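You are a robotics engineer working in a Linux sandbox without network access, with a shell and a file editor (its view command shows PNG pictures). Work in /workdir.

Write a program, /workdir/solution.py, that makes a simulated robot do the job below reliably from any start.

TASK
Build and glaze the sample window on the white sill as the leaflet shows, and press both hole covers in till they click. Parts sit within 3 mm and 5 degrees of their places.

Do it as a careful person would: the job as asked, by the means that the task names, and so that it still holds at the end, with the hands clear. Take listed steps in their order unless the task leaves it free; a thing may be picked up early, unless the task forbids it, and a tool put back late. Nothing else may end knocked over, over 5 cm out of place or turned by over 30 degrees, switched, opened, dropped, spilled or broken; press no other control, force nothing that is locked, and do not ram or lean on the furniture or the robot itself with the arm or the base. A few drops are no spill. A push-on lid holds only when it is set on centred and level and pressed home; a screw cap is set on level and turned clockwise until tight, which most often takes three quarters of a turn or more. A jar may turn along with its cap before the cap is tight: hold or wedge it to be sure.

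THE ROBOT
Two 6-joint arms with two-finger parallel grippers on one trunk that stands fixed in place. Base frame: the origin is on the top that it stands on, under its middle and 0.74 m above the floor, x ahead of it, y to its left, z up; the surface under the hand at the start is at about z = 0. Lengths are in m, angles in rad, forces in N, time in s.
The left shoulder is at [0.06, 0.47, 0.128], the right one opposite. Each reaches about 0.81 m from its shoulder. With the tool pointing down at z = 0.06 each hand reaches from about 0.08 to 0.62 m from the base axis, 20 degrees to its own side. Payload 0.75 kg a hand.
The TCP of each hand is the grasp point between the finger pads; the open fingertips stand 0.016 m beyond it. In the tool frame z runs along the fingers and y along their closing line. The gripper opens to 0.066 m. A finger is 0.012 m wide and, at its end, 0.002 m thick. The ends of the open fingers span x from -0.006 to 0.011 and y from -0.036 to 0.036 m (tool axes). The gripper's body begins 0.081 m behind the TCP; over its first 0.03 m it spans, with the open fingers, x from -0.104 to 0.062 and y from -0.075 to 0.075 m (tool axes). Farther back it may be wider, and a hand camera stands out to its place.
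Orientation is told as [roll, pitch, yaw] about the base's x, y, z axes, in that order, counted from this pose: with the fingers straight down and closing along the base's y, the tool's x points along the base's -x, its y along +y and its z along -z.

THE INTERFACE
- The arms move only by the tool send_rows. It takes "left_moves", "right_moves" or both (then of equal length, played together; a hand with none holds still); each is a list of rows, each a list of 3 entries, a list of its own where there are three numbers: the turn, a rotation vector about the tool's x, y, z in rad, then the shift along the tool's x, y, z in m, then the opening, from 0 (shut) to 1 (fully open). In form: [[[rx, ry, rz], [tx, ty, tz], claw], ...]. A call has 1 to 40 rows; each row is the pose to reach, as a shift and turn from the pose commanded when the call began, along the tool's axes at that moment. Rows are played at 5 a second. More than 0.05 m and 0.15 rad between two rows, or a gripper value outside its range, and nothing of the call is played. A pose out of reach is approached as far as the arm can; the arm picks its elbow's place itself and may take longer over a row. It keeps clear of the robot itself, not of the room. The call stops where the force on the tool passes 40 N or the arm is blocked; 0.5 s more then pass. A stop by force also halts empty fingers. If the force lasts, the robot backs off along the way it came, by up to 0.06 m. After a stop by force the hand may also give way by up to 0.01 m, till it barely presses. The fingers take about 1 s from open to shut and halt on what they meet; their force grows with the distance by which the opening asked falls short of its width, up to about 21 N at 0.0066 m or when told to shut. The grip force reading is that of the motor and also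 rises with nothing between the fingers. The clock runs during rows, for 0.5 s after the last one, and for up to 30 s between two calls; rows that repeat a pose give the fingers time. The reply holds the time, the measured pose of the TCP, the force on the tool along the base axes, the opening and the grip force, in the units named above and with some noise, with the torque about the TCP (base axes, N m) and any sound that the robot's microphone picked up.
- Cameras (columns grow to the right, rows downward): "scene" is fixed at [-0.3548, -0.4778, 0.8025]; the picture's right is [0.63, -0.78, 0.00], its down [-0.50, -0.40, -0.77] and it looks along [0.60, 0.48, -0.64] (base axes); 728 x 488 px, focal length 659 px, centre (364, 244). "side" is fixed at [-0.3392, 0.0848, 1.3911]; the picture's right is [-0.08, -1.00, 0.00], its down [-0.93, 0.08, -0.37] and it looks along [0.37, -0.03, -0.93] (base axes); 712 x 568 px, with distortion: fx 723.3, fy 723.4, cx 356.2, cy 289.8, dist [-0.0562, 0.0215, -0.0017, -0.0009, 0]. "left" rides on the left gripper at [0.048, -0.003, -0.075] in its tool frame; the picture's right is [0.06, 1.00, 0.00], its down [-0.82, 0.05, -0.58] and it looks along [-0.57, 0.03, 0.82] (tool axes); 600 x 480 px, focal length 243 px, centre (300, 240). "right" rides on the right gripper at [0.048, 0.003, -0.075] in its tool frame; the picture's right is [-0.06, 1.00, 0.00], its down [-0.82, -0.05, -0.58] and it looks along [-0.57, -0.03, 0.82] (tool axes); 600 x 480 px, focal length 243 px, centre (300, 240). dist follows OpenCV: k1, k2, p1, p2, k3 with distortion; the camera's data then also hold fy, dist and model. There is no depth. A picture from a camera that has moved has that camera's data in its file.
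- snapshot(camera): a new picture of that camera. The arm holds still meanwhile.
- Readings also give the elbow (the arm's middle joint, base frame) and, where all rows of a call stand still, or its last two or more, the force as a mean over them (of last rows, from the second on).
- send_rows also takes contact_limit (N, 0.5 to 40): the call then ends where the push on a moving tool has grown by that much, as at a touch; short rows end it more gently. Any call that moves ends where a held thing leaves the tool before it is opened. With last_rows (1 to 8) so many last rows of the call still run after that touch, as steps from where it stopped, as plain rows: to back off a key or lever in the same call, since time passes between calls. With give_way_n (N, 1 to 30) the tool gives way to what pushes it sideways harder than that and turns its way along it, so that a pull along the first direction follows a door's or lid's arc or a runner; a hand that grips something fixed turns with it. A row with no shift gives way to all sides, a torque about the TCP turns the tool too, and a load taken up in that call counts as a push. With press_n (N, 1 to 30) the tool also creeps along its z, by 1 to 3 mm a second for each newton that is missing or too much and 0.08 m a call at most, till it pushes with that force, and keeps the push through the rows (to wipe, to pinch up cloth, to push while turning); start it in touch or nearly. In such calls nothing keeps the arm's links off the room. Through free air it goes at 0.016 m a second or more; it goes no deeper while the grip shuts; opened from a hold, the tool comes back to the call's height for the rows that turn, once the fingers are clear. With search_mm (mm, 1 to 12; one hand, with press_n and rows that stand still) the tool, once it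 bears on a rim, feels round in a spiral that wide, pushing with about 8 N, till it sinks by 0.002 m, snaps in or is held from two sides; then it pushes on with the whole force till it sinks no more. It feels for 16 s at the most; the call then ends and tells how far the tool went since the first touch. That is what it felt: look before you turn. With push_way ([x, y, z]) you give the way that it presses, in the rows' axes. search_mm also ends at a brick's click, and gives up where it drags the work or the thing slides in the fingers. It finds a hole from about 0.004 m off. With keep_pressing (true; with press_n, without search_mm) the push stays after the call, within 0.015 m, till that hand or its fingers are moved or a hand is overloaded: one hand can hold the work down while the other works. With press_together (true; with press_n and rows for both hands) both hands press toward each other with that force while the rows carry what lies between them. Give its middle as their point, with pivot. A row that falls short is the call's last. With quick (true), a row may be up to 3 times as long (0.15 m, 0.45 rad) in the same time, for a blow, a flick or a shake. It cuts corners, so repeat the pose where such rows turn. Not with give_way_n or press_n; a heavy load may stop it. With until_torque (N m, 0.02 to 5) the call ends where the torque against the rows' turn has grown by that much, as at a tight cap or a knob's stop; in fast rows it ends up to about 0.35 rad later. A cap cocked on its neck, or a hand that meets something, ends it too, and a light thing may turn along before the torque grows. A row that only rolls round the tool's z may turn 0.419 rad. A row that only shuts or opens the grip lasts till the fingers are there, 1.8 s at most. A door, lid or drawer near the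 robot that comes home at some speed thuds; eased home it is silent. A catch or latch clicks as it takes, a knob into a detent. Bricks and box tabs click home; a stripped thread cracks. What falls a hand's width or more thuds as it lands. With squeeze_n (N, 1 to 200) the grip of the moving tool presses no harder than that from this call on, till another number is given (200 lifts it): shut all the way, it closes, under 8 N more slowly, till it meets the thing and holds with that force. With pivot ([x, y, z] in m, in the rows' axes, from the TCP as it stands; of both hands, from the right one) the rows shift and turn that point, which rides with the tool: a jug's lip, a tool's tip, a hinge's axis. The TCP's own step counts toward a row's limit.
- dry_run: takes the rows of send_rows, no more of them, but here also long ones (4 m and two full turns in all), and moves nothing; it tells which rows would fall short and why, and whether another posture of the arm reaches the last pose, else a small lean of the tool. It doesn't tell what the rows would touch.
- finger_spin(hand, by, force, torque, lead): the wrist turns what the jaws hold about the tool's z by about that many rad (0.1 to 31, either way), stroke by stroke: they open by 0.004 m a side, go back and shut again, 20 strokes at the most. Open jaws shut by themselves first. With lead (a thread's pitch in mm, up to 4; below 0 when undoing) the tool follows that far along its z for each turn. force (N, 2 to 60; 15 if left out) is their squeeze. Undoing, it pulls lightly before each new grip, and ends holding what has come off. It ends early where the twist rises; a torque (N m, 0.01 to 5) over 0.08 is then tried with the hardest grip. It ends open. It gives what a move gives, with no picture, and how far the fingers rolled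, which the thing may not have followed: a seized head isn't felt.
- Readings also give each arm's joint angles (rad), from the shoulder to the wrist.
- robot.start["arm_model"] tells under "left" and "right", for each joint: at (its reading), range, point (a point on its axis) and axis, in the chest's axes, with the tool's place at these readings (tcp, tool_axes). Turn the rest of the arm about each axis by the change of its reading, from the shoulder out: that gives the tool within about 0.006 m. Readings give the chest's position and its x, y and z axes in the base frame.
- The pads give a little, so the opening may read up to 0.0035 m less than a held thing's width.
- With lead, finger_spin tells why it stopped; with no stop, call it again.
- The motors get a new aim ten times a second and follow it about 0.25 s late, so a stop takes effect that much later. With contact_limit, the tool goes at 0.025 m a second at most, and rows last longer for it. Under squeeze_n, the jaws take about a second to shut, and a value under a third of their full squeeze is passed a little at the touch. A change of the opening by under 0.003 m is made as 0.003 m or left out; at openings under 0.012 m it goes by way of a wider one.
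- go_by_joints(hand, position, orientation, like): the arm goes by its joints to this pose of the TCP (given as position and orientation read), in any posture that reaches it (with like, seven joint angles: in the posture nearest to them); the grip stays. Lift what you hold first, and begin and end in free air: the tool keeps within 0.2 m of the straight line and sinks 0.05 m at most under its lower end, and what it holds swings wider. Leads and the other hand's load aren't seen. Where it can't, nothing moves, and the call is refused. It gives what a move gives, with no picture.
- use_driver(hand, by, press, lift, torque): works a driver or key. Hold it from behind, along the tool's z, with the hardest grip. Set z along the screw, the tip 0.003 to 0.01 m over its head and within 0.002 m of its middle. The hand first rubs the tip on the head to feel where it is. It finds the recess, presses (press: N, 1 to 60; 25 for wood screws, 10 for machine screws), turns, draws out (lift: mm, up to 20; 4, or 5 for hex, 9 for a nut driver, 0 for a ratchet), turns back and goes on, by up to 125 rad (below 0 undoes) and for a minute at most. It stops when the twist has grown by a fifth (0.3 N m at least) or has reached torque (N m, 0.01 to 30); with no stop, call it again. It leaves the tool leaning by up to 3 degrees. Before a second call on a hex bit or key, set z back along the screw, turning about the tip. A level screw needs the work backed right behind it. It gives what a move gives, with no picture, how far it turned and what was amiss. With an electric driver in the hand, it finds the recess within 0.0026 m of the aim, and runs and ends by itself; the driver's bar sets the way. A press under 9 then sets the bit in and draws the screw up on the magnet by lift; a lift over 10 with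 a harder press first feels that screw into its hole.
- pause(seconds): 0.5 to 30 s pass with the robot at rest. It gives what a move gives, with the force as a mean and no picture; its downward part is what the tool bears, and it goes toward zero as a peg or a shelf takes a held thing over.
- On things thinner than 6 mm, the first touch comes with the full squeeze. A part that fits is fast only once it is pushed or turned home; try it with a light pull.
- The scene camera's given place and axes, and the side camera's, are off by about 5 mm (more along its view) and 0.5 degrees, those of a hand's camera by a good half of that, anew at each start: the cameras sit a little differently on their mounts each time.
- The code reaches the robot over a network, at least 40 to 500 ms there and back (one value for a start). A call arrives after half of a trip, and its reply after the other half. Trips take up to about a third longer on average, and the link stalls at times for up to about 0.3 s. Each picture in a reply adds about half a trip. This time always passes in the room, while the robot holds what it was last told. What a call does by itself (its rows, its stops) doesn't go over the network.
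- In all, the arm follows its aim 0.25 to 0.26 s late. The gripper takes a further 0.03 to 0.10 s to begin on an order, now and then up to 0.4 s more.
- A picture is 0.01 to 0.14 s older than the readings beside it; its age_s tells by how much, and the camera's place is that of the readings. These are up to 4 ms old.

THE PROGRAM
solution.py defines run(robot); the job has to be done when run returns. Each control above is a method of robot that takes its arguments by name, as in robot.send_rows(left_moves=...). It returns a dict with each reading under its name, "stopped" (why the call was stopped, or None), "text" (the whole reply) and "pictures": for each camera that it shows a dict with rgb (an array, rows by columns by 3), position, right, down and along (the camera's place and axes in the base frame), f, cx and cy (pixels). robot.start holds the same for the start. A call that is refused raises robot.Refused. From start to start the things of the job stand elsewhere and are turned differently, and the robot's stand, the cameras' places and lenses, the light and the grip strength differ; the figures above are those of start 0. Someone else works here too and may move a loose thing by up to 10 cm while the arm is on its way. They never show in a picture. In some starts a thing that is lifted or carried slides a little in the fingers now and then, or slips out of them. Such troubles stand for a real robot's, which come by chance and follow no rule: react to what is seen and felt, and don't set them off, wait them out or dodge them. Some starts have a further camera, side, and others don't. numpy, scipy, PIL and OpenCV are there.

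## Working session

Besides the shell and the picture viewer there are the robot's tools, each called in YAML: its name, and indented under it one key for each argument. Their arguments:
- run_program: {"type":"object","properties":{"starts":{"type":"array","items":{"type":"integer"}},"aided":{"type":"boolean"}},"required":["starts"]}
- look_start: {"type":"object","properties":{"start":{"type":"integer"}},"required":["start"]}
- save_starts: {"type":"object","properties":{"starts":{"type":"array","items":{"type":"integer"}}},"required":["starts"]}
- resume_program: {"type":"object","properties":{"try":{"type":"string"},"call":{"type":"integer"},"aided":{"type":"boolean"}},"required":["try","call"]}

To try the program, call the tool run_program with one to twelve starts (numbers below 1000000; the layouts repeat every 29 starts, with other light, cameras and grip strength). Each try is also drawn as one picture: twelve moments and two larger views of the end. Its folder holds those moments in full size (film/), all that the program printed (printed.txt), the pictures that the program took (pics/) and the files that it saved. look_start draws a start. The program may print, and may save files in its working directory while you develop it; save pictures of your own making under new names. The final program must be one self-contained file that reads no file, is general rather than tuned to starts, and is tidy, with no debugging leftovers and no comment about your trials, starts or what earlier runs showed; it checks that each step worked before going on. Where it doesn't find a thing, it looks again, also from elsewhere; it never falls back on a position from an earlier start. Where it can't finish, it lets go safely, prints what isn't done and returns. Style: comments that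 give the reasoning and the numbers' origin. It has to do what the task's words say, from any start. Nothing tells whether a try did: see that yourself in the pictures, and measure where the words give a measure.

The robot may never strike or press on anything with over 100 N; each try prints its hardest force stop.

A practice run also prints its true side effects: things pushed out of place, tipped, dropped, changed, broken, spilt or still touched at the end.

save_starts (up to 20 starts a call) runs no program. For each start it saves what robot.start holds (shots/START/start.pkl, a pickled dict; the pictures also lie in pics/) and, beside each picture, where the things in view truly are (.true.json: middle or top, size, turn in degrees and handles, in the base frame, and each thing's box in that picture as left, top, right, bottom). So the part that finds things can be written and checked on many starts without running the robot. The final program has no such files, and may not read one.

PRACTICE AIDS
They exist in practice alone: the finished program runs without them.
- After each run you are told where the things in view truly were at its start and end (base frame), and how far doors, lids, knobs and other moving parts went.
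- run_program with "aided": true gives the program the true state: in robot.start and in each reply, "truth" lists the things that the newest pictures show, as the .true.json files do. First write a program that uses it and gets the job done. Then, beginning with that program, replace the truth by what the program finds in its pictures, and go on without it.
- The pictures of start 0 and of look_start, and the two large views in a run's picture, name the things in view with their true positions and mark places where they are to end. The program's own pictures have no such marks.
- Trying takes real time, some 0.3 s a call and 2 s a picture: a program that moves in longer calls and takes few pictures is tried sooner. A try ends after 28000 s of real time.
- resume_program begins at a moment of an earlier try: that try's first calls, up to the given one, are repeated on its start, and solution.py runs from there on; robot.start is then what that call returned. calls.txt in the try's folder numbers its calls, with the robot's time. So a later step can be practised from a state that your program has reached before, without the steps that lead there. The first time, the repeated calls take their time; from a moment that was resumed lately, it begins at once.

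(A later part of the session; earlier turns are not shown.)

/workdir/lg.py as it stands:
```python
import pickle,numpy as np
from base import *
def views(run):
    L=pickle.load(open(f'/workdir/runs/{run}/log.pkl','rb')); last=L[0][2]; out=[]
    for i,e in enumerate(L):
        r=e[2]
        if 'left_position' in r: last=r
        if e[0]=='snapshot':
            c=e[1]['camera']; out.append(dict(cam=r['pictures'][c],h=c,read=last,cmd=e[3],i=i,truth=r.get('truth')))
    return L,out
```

run_program:
  starts: [0]
  aided: true

```text
start 0: the program crashed; ended at 112 s after 69 calls; force stops 0; side effects: sw stile1 is still touched; picture: runs/007_start0/film.png
truly, at the start (base frame, m): frame spigot middle [0.417, 0.017, 0.023], turned -64.0 degrees; white window stile middle [0.268, -0.239, 0.052], turned -155.0 degrees; frame spigot middle [0.034, 0.094, 0.023], turned 165.0 degrees; white window mullion middle [0.334, -0.336, 0.052], turned 20.0 degrees; frame spigot middle [0.357, -0.102, 0.023], turned -64.0 degrees; white window stile middle [0.355, -0.404, 0.052], turned -111.0 degrees; blue setting block middle [0.085, 0.094, 0.009], turned 15.0 degrees; blue setting block middle [0.122, 0.264, 0.009], turned -21.0 degrees; blue setting block middle [0.186, 0.384, 0.009], turned 89.0 degrees; blue setting block middle [0.369, 0.104, 0.009], turned -86.0 degrees; green tinted pane middle [0.321, 0.415, 0.055], turned -90.0 degrees; blue tinted pane middle [0.381, 0.415, 0.055], turned -90.0 degrees; white head rail middle [0.164, 0.041, 0.019], turned -92.0 degrees; black hole cover middle [0.502, -0.301, 0.008], turned 136.0 degrees; black hole cover middle [0.271, -0.403, 0.008], turned 27.0 degrees; leaflet middle [0.566,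 0.071, 0.133], turned -90.0 degrees
truly, at the end (base frame, m): frame spigot middle [0.417, 0.017, 0.023], turned -64.0 degrees; white window stile middle [0.262, -0.245, 0.195], turned -155.0 degrees; frame spigot middle [0.034, 0.094, 0.023], turned 165.0 degrees; white window mullion middle [0.334, -0.336, 0.052], turned 20.0 degrees; frame spigot middle [0.374, -0.163, 0.008], turned -24.0 degrees; white window stile middle [0.355, -0.404, 0.052], turned -111.0 degrees; blue setting block middle [0.085, 0.094, 0.009], turned 15.0 degrees; blue setting block middle [0.122, 0.264, 0.009], turned -21.0 degrees; blue setting block middle [0.186, 0.384, 0.009], turned 89.0 degrees; blue setting block middle [0.369, 0.104, 0.009], turned -86.0 degrees; green tinted pane middle [0.321, 0.415, 0.055], turned -90.0 degrees; blue tinted pane middle [0.381, 0.415, 0.055], turned -90.0 degrees; white head rail middle [0.164, 0.041, 0.019], turned -92.0 degrees; black hole cover middle [0.502, -0.301, 0.008], turned 136.0 degrees; black hole cover middle [0.271, -0.403, 0.008], turned 27.0 degrees; leaflet middle [0.566, 0.071, 0.133], turned -90.0 degrees
.02 -0.66  0.  ] F [1.5, 1.5, 5.1] gap 0.0 16.6  
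  down [ 2.77  3.96 -5.47] [ 1.02 -0.65  0.01] F [1.0, 1.3, 5.4] gap 0.0 16.7  
  down [ 2.55  3.97 -8.27] [ 1.13 -0.66  0.02] F [0.6, 0.9, 4.0] gap 0.0 16.7  
  down [  2.73   3.97 -10.47] [ 1.14 -0.65  0.03] F [1.7, 2.3, 4.6] gap 0.0 16.6  
  down [  2.92   3.88 -13.67] [ 1.02 -0.64  0.16] F [1.5, 1.4, 4.8] gap 0.0 16.6  
  down [  3.2    3.88 -17.17] [ 1.02 -0.64  0.17] F [0.4, 1.8, 4.1] gap 0.0 16.6  
  down [  3.08   3.99 -20.07] [ 1.03 -0.63  0.18] F [1.0, 1.8, 5.8] gap 0.0 16.3  
  down [  3.27   3.99 -22.67] [ 1.03 -0.63  0.19] F [1.4, 2.3, 4.0] gap 0.0 16.5  
  down [  3.05   3.7  -25.77] [ 1.03 -0.63  0.09] F [1.2, 1.6, 4.6] gap 0.0 16.4  
  down [  3.62   4.41 -28.87] [ 1.03 -0.62  0.21] F [1.2, 2.0, 4.7] gap 0.0 16.3  
  down [  3.4    4.21 -31.97] [ 1.15 -0.62  0.23] F [0.5, 1.8, 4.9] gap 0.0 16.7  
  down [  3.38   4.42 -34.87] [ 1.04 -0.61  0.24] F [0.9, 1.6, 4.5] gap 0.0 16.4  
eased [  0.99   0.05 -34.63] [-0.12  0.15  0.23] F [-2.6, -3.5, -4.5] gap 0.0 16.6  
open [  1.    -0.15 -34.33] [-0.24  0.15  0.23] F [-0.7, -1.2, -7.5] gap 0.011 0.0  
[]
settle [[0.8, 1.1, 4.5], [0.4, 0.8, 0.6], [-0.6, -1.0, -1.8]] [-0.64 -0.99 -1.84 -5.99  2.52 -0.06]
settle [[0.2, 0.1, 1.0]] [ 0.19  0.11  0.97 -5.58  0.93  1.12]
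shut [ 0.57  0.62 -0.32] [-0.27  0.13 25.07] F [4.3, 4.3, 10.0] gap 0.0355 20.6  
lifted [ 272.09 -238.68  232.65] [-0.96  2.3  25.28] F [-0.4, 1.8, -7.8] gap 0.0355 21.1  
Traceback (most recent call last):
  File "solution.py", line 115, in run
    s.pick(h,(.2717,-.2372),.104-.002,T(-155+180),.036,hi=.24); show(.25)
                                                                ~~~~^^^^^
  File "solution.py", line 112, in show
    R=s.true(h)[1]; s.up(h,z); s.go(h,[.2,0.03,z],T(20)); s.snap('left'); s.go(h,[.2,0.03,z],T(100)); s.snap('left')
                               ~~~~^^^^^^^^^^^^^^^^^^^^^
  File "solution.py", line 75, in go
    k.setdefault('quiet',True); return s.move(h,*s.rd(h,p,R),**k)
                                                 ~~~~^^^^^^^
  File "solution.py", line 73, in rd
    p,R=fk(h,ik(h,np.array(p,float),R)-DQ[h]); return p-BIAS[h],R
             ~~~~~~~~~~~~~~~~~~~~~~~~~^~~~~~
TypeError: unsupported operand type(s) for -: 'NoneType' and 'float'
```

```bash
cd /workdir; head -14 runs/007_start0/printed.txt | cut -c1-600; python3 -c "
from lg import *; from mon import *
L,V=views('007_start0')
for i,e in enumerate(L[:26]):
    r=e[2]
    if 'right_position' in r: print(i,r['time'],r['right_position'],r['right_finger_gap'],r['stopped'])
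    else: print(i,e[1],[ (t['centre'],t['tilt']) for t in r['truth'] if t['name']=='frame spigot'])
mon([v['cam']['rgb'][...,::-1] for v in V[:6]],cols=3,rot=True)
"
```

```text
/workdir/runs/007_start0 True
settle [[0.5, 1.6, 5.6], [0.2, 1.0, 0.0], [0.2, 1.0, -0.2]] [ 0.16  0.95 -0.18  0.27 -3.39  2.6 ]
settle [[1.0, 0.9, 2.2], [-0.1, -0.1, -0.6]] [-0.07 -0.14 -0.61  2.    1.97 -2.54]
shut [-0.07 -0.44 -1.51] [ 0.15  0.05 25.86] F [1.7, 1.6, 5.8] gap 0.015 21.1  
lifted [ 356.24 -106.16  102.65] [-1.23  2.8  25.65] F [-3.7, -4.6, -1.2] gap 0.0 16.2 stopped in row 4 (right hand): the held thing left the tool; the commanded pose is now the measured one ['stopped in row 4 (right hand): the held thing left the tool; the commanded pose is now the measured one']
settle [[0.7, 2.1, 5.9], [0.3, 0.4, -1.1]] [ 0.26  0.36 -1.11 -0.86 -2.61 -0.86]
settle [[0.9, 1.2, 2.0], [0.4, 0.3, 0.1], [-0.5, -0.6, -1.5], [-0.5, -0.7, -1.7], [-0.7, -0.9, -1.7], [-1.6, -2.1, -1.6], [-1.2, -1.6, -1.2], [-0.1, -0.1, -1.3]] [ 0.21  0.66 -0.73  1.43  1.45 -0.27]
  down [0.66 1.31 1.59] [ 0.3  -0.16 -0.01] F [-2.3, -3.1, 1.1] gap 0.0 16.5  
  down [2.23 2.74 1.52] [ 0.74 -0.47 -0.01] F [-0.4, 0.6, 1.6] gap 0.0 16.3  
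  down [2.69 4.16 0.93] [ 1.13 -0.67 -0.01] F [1.0, 0.3, 4.5] gap 0.0 16.8  
  down [ 2.48  3.96 -2.47] [ 1.02 -0.66  0.  ] F [1.5, 1.5, 5.1] gap 0.0 16.6  
  down [ 2.77  3.96 -5.47] [ 1.02 -0.65  0.01] F [1.0, 1.3, 5.4] gap 0.0 16.7  
  down [ 2.55  3.97 -8.27] [ 1.13 -0.66  0.02] F [0.6, 0.9, 4.0] gap 0.0 16.7  
  down [  2.73   3.97 -10.47] [ 1.14 -0.65  0.03] F [1.7, 2.3, 4.6] gap 0.0 16.6  
0 0.0 [0.3272, -0.1322, 0.2695] 0.0659 None
1 3.7 [0.3272, -0.1325, 0.2697] 0.0659 None
2 8.6 [0.3272, -0.1325, 0.2699] 0.0659 None
3 12.3 [0.3272, -0.1323, 0.27] 0.0659 None
4 15.1 [0.3601, -0.1027, 0.1647] 0.036 None
5 17.5 [0.3614, -0.102, 0.0834] 0.036 None
6 18.4 [0.3611, -0.1025, 0.0778] 0.036 None
7 19.5 [0.3611, -0.1026, 0.0776] 0.036 None
8 {'camera': 'right'} [([0.417, 0.017, 0.023], 0), ([0.034, 0.094, 0.023], 0), ([0.357, -0.102, 0.023], 0)]
9 21.7 [0.3621, -0.1027, 0.05] 0.036 None
10 22.7 [0.361, -0.1037, 0.0472] 0.036 None
11 {'camera': 'right'} [([0.417, 0.017, 0.023], 0), ([0.034, 0.094, 0.023], 0), ([0.357, -0.102, 0.023], 0)]
12 25.6 [0.361, -0.104, 0.0463] 0.015 None
13 {'camera': 'right'} [([0.417, 0.017, 0.023], 0), ([0.034, 0.094, 0.023], 0), ([0.357, -0.102, 0.023], 0)]
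14 28.1 [0.3576, -0.1078, 0.0682] 0.015 None
15 29.9 [0.3568, -0.1091, 0.1026] 0.0 stopped in row 4 (right hand): the held thing left the tool; the commanded pose is now the measured one
16 {'camera': 'right'} [([0.417, 0.017, 0.023], 0), ([0.034, 0.094, 0.023], 0), ([0.374, -0.163, 0.008], 90)]
17 33.2 [0.3559, -0.1091, 0.1896] 0.0 None
18 36.6 [0.2004, 0.026, 0.2009] 0.0 None
19 {'camera': 'left'} [([0.417, 0.017, 0.023], 0), ([0.034, 0.094, 0.023], 0), ([0.374, -0.163, 0.008], 90)]
20 41.3 [0.2011, 0.0269, 0.2012] 0.0 None
21 {'camera': 'left'} [([0.417, 0.017, 0.023], 0), ([0.034, 0.094, 0.023], 0), ([0.374, -0.163, 0.008], 90)]
22 47.6 [0.2945, -0.1093, 0.154] 0.0 None
23 49.8 [0.2944, -0.1099, 0.1056] 0.0 None
24 50.9 [0.2944, -0.1109, 0.0986] 0.0 None
25 52.3 [0.295, -0.1102, 0.0917] 0.0 None
```

View /workdir/v/a.png

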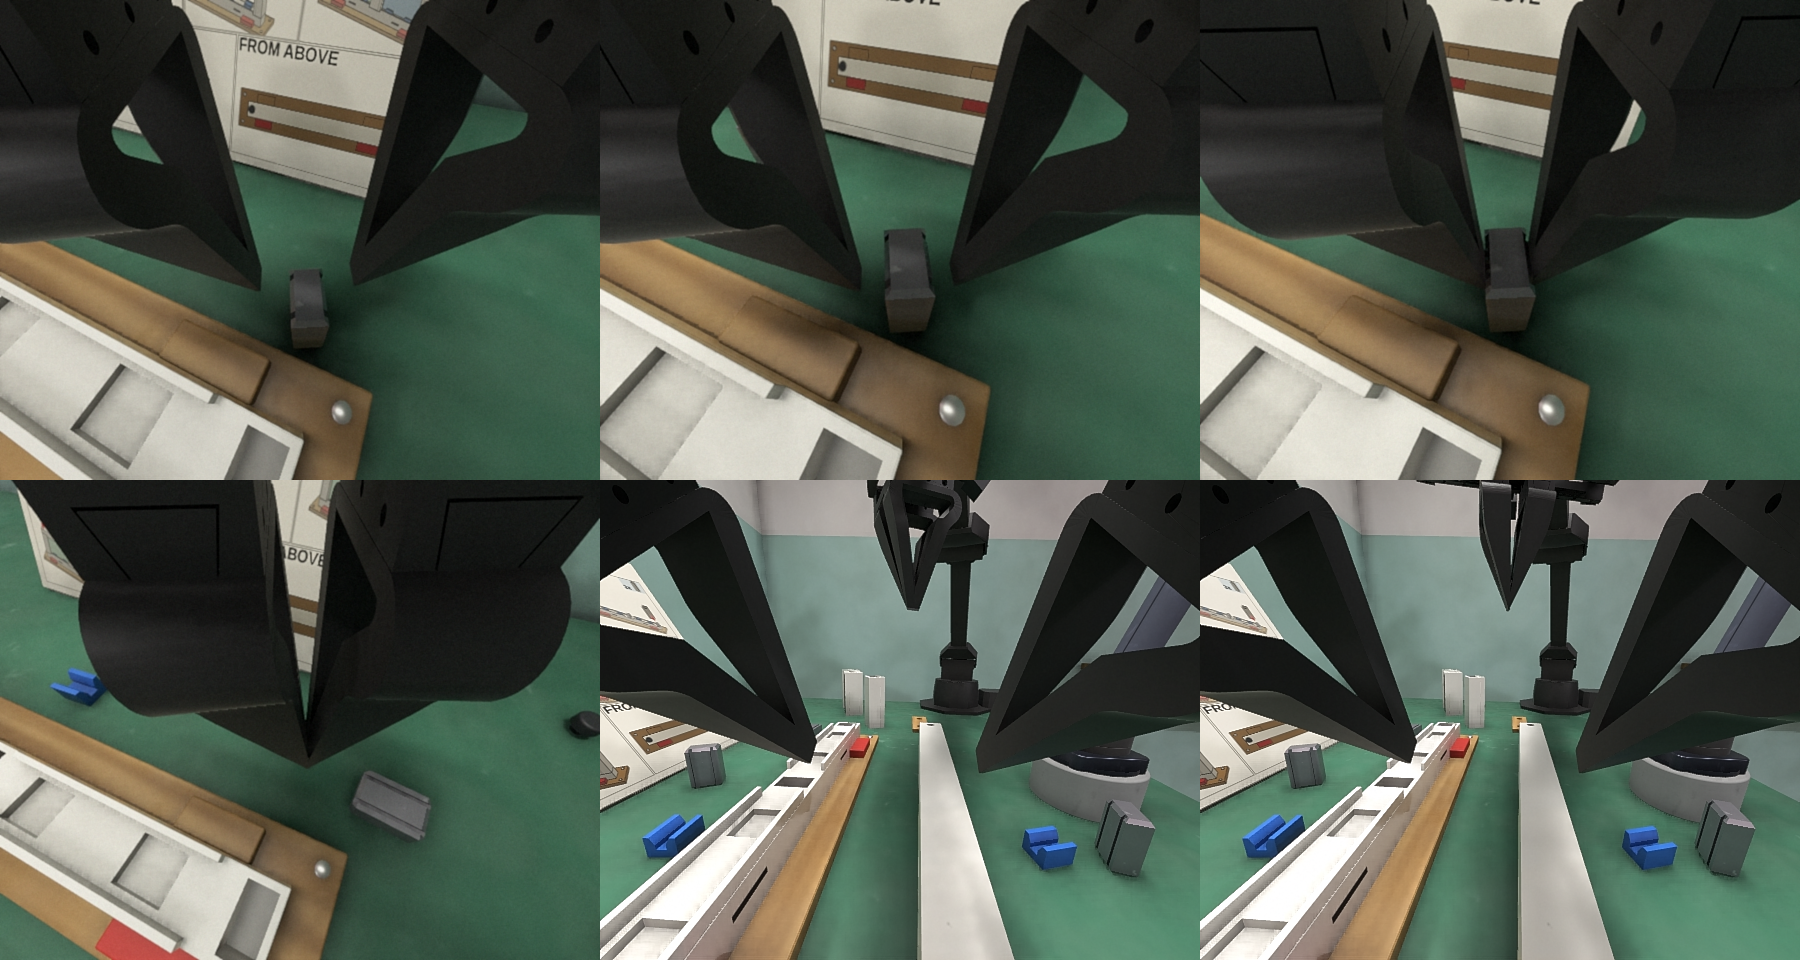

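```bash
cd /workdir; ls; cat base.py; cat ex0.py; cat e4.py
```

```text
a1.py
a2.py
a3.py
b1.py
b1b.py
b2.py
b3.py
base.py
bund.py
cal0.py
e1.py
e2.py
e3.py
e4.py
ef.py
ex0.py
geo.py
lg.py
mon.py
msill.py
pics
runs
shots
sillfit.pkl
sillfit2.pkl
solution.py
start0
tr.py
v
import numpy as np, pickle, time
from scipy.spatial.transform import Rotation as Rot
R0=np.diag([-1.,1.,-1.])
def rpy2R(o): return Rot.from_euler('xyz',o).as_matrix()@R0
def R2rpy(R): return Rot.from_matrix(R@R0.T).as_euler('xyz')
def Rz(a): c,s=np.cos(a),np.sin(a); return np.array([[c,-s,0],[s,c,0],[0,0,1.]])
def Ry(a): c,s=np.cos(a),np.sin(a); return np.array([[c,0,s],[0,1.,0],[-s,0,c]])
def Rx(a): c,s=np.cos(a),np.sin(a); return np.array([[1.,0,0],[0,c,-s],[0,s,c]])
SH={'left':np.array([.06,.47,.128]),'right':np.array([.06,-.47,.128])}
UP=np.array([.06,0,.3]); LF=.3; LT=.1997
def canon(h,q):
    q=np.array(q)[[0,1,3,4,5,6]]
    return q*[-1,1,1,-1,1,-1] if h=='left' else q
def fk(h,a):
    R=Rz(a[0])@Ry(a[1]); p=SH[h]+R@UP; R=R@Ry(a[2]); p=p+R[:,2]*LF
    R=R@Rz(a[3])@Ry(a[4])@Rz(a[5]); return p+R[:,2]*LT,R
LO=np.array([-3.054,-1.815,.035,-3.054,-1.83,-3.054]);HI=np.array([3.054,1.22,3.106,3.054,2.199,3.054])
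def ik(h,p,R):
    w=p-R[:,2]*LT-SH[h]; a0=np.arctan2(w[1],w[0]); r=np.hypot(w[0],w[1]); d=np.linalg.norm(w); L=np.linalg.norm(UP); o=np.arctan2(UP[0],UP[2])
    c=(d*d-L*L-LF*LF)/(2*L*LF)
    if abs(c)>1: return None
    b=np.arccos(c); a1=np.arctan2(r,w[2])-np.arctan2(LF*np.sin(b),L+LF*np.cos(b))-o; a2=b+o
    M=(Rz(a0)@Ry(a1+a2)).T@R
    return np.array([a0,a1,a2,np.arctan2(M[1,2],M[0,2]),np.arccos(np.clip(M[2,2],-1,1)),np.arctan2(M[2,1],-M[2,0])])
def ok(h,p,R):
    a=ik(h,np.array(p,float),R); return a is not None and (a>LO+.03).all() and (a<HI-.03).all() and a[2]>.45
class Rob:
    def __init__(s,robot):
        s.r=robot; s.last=robot.start; s.log=[('start',{},robot.start,None)]
        s.cmd={h:s.pose(h) for h in('left','right')}
        s.grip={'left':1.,'right':1.}
    def call(s,name,**k):
        r=getattr(s.r,name)(**k)
        if 'left_position' in r: s.last=r
        s.log.append((name,k,r,dict(s.cmd)))
        return r
    def pose(s,h): return np.array(s.last[h+'_position']),rpy2R(s.last[h+'_orientation'])
    def rows(s,h,poses,grip=None,quiet=False,**k):
        p0,Rc=s.cmd[h]
        if grip is not None: s.grip[h]=grip
        rows=[[Rot.from_matrix(Rc.T@R).as_rotvec().tolist(),(Rc.T@(p-p0)).tolist(),s.grip[h]] for p,R in poses]
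        s.cmd[h]=poses[-1]
        r=s.call('send_rows',**{h+'_moves':rows},**k)
        p,R=poses[-1]; pm,Rm=s.pose(h)
        if r['stopped']: s.cmd[h]=(pm,Rm)
        if not quiet: print(h,'cmd',np.round(p,4),'err mm',np.round((pm-p)*1e3,1),'deg',np.round(np.degrees(Rot.from_matrix(Rm@R.T).as_rotvec()),2),'F',r[h+'_contact_force'],r[h+'_finger_gap'],r['stopped'],'t',r['time'],[l for l in r['text'].split('\n') if 'mean force' not in l and not l.split(':')[0].replace('left','').replace('right','') in ('time','_position','_orientation','_contact_force','_wrist_torque','_finger_gap','_gripper_force','_joint angles','_elbow','chest position','chest axes'," joints allow a turn about the tool's z of")])
        return r
    def move(s,h,p,R,grip=None,step=0.025,hold=1,joint=True,**k):
        p0,Rc=s.cmd[h]; p=np.array(p,float)
        if not ok(h,p,R): print('unreachable',h,p); return None
        a0,a1=ik(h,p0,Rc),ik(h,p,R)
        n=int(max(1,np.ceil(np.linalg.norm(p-p0)/step),np.ceil(np.abs(a1-a0).max()/0.09),np.ceil(np.abs(a1-a0).sum()/0.14)))
        ps=[]
        for i in range(1,n+1):
            t=i/n; pj,Rj=fk(h,a0+(a1-a0)*t); ps.append((p0+(p-p0)*t,Rj))
        ps+=[ps[-1]]*hold
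        while ps:
            m=len(ps) if len(ps)<=25 else 20
            r=s.rows(h,ps[:m],grip,**k); ps=ps[m:]
            if r['stopped']: break
        return r
    def snap(s,c): return s.call('snapshot',camera=c)
    def save(s): pickle.dump(s.log,open('log.pkl','wb'))
def T(yaw=0,pitch=0,roll=0): return Rz(np.radians(yaw))@Ry(np.radians(pitch))@Rx(np.radians(roll))@R0
np.set_printoptions(precision=2,suppress=True,linewidth=160)
DQ={'left':np.array([6.78,-1.76,-3.11,-21.75,6.65,-15.31])/1e3,'right':np.array([14.53,1.67,.11,-24.95,-14.11,-60.64])/1e3}
BIAS={'left':np.array([-.47,-.15,-.73])/1e3,'right':np.array([-.83,-.33,1.1])/1e3}
J=np.array([.29015,.06965,0])
class Rb(Rob):
    def true(s,h):
        p,R=s.pose(h); return fk(h,ik(h,p+BIAS[h],R)+DQ[h])
    def rd(s,h,p,R):
        p,R=fk(h,ik(h,np.array(p,float),R)-DQ[h]); return p-BIAS[h],R
    def go(s,h,p,R,**k):
        k.setdefault('quiet',True); return s.move(h,*s.rd(h,p,R),**k)
    def err(s,h,p,R,tip=0):
        pt,Rt=s.true(h); return np.r_[pt+Rt[:,2]*tip-p-R[:,2]*tip,Rot.from_matrix(Rt@R.T).as_rotvec()]
    def settle(s,h,p,R,tip=0,n=8,tol=.0004,g=.8):
        p=np.array(p,float); at=ik(h,p,R); out=[]
        for i in range(n):
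            e=s.err(h,p,R,tip); out.append(np.round(e[:3]*1e3,1).tolist())
            if np.abs(e[:2]).max()<tol and abs(e[2])<2*tol and np.abs(e[3:]).max()<.008: break
            s.rows(h,[fk(h,ik(h,*s.cmd[h])+g*(at-ik(h,*s.true(h))))],quiet=True)
        print('settle',out,s.err(h,p,R,tip)*1e3)
    def shift(s,h,d,n=1,**k):
        p,R=s.cmd[h]; k.setdefault('quiet',True); return s.rows(h,[(p+np.array(d)*(i+1)/n,R) for i in range(n)],**k)
    def tell(s,h,tag,ref=None):
        r=s.last; p,R=s.true(h)
        print(tag,(p-(0 if ref is None else ref))*1e3,np.degrees(R2rpy(R)),'F',r[h+'_contact_force'],'gap',r[h+'_finger_gap'],r[h+'_gripper_force'],r['stopped'] or '',[l for l in r['text'].split('\n') if 'mean force' not in l and not l.split(':')[0].replace('left','').replace('right','') in ('time','_position','_orientation','_contact_force','_wrist_torque','_finger_gap','_gripper_force','_joint angles','_elbow','chest position','chest axes'," joints allow a turn about the tool's z of")] or '')
    def up(s,h,z=.2):
        p,R=s.true(h)
        if p[2]<z-.01: s.go(h,[p[0],p[1],z],R,step=.012)
    def pick(s,h,c,z,R,w,hi=.16):
        p=np.array([c[0],c[1],z])-R[:,0]*.0035
        s.up(h,hi); s.go(h,[p[0],p[1],hi],R,grip=min(1,(w+.02)/.066)); s.go(h,p+[0,0,.03],R,step=.012); s.settle(h,p+[0,0,.03],R,tol=.001); s.snap(h); s.shift(h,[0,0,-.03],5); s.settle(h,p,R,tol=.0007); s.snap(h)
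        s.rows(h,[s.cmd[h]]*6,grip=0,quiet=True); s.tell(h,'shut',p); s.snap(h); pt,Rt=s.true(h)
        s.shift(h,[0,0,.04],6); s.up(h,hi); s.tell(h,'lifted'); s.snap(h)
    def put(s,h,c,z,R,depth,tip,w,hi=.16,off=(0,0)):
        p=np.array([c[0]+off[0],c[1]+off[1],z])-R[:,0]*.0035
        s.up(h,hi); s.go(h,[p[0],p[1],hi],R); s.go(h,p+[0,0,.012],R,step=.012); s.settle(h,p+[0,0,.012],R,tip,tol=.001); s.shift(h,[0,0,-.009],3); s.settle(h,p+[0,0,.002],R,tip); s.snap(h)
        for i in range(int(depth/.003)+7):
            s.shift(h,[0,0,-.003]); s.tell(h,'  down',p)
        s.snap(h); s.rows(h,[s.cmd[h]],quiet=True); s.shift(h,[0,0,.012],2); s.tell(h,'eased',p)
        s.rows(h,[s.cmd[h]]*4,grip=min(1,(w+.012)/.066),quiet=True); s.tell(h,'open',p); s.shift(h,[0,0,.05],6); r=s.snap(h)
        print([(t['name'],t['centre'],t['yaw'],t['tilt']) for t in r.get('truth',[]) if np.hypot(t['centre'][0]-c[0],t['centre'][1]-c[1])<.03])
def run(robot):
    s=Rb(robot); h='right'
    import os; print(os.getcwd(),os.path.exists('/workdir/base.py'))
    try:
        s.go('left',[.25,.3,.25],T()); s.go('left',[.2,.17,.12],T(-90,-40))
        def show(z=.22):
            R=s.true(h)[1]; s.up(h,z); s.go(h,[.2,0.03,z],T(20)); s.snap('left'); s.go(h,[.2,0.03,z],T(100)); s.snap('left')
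        s.pick(h,(.357,-.102),.046+.002,T(-64+90),.016); show(.2)
        s.put(h,J+[0,-.1782,0],.04+.048,T(0),.025,.048,.016)
        s.pick(h,(.2717,-.2372),.104-.002,T(-155+180),.036,hi=.24); show(.25)
        s.put(h,J+[0,-.1782,0],.063+.102,T(90+180-360)@np.eye(3) if 0 else T(-90),.025,.102,.036,hi=.24)
        s.pick(h,(.502,-.301),.0235,T(0),.021,hi=.2); show(.18)
        s.go(h,[.3,-.3,.25],T(0))
        h='left'; s.go(h,[.25,.2,.2],T(-90,0))
        s.pick(h,(.369,.104),.0255,T(-86),.022,hi=.14)
        s.put(h,J+[0,.052,0],.04+.0255,T(-90),.005,.0255,.022,hi=.12)
        s.up(h)
    finally: s.save()
```

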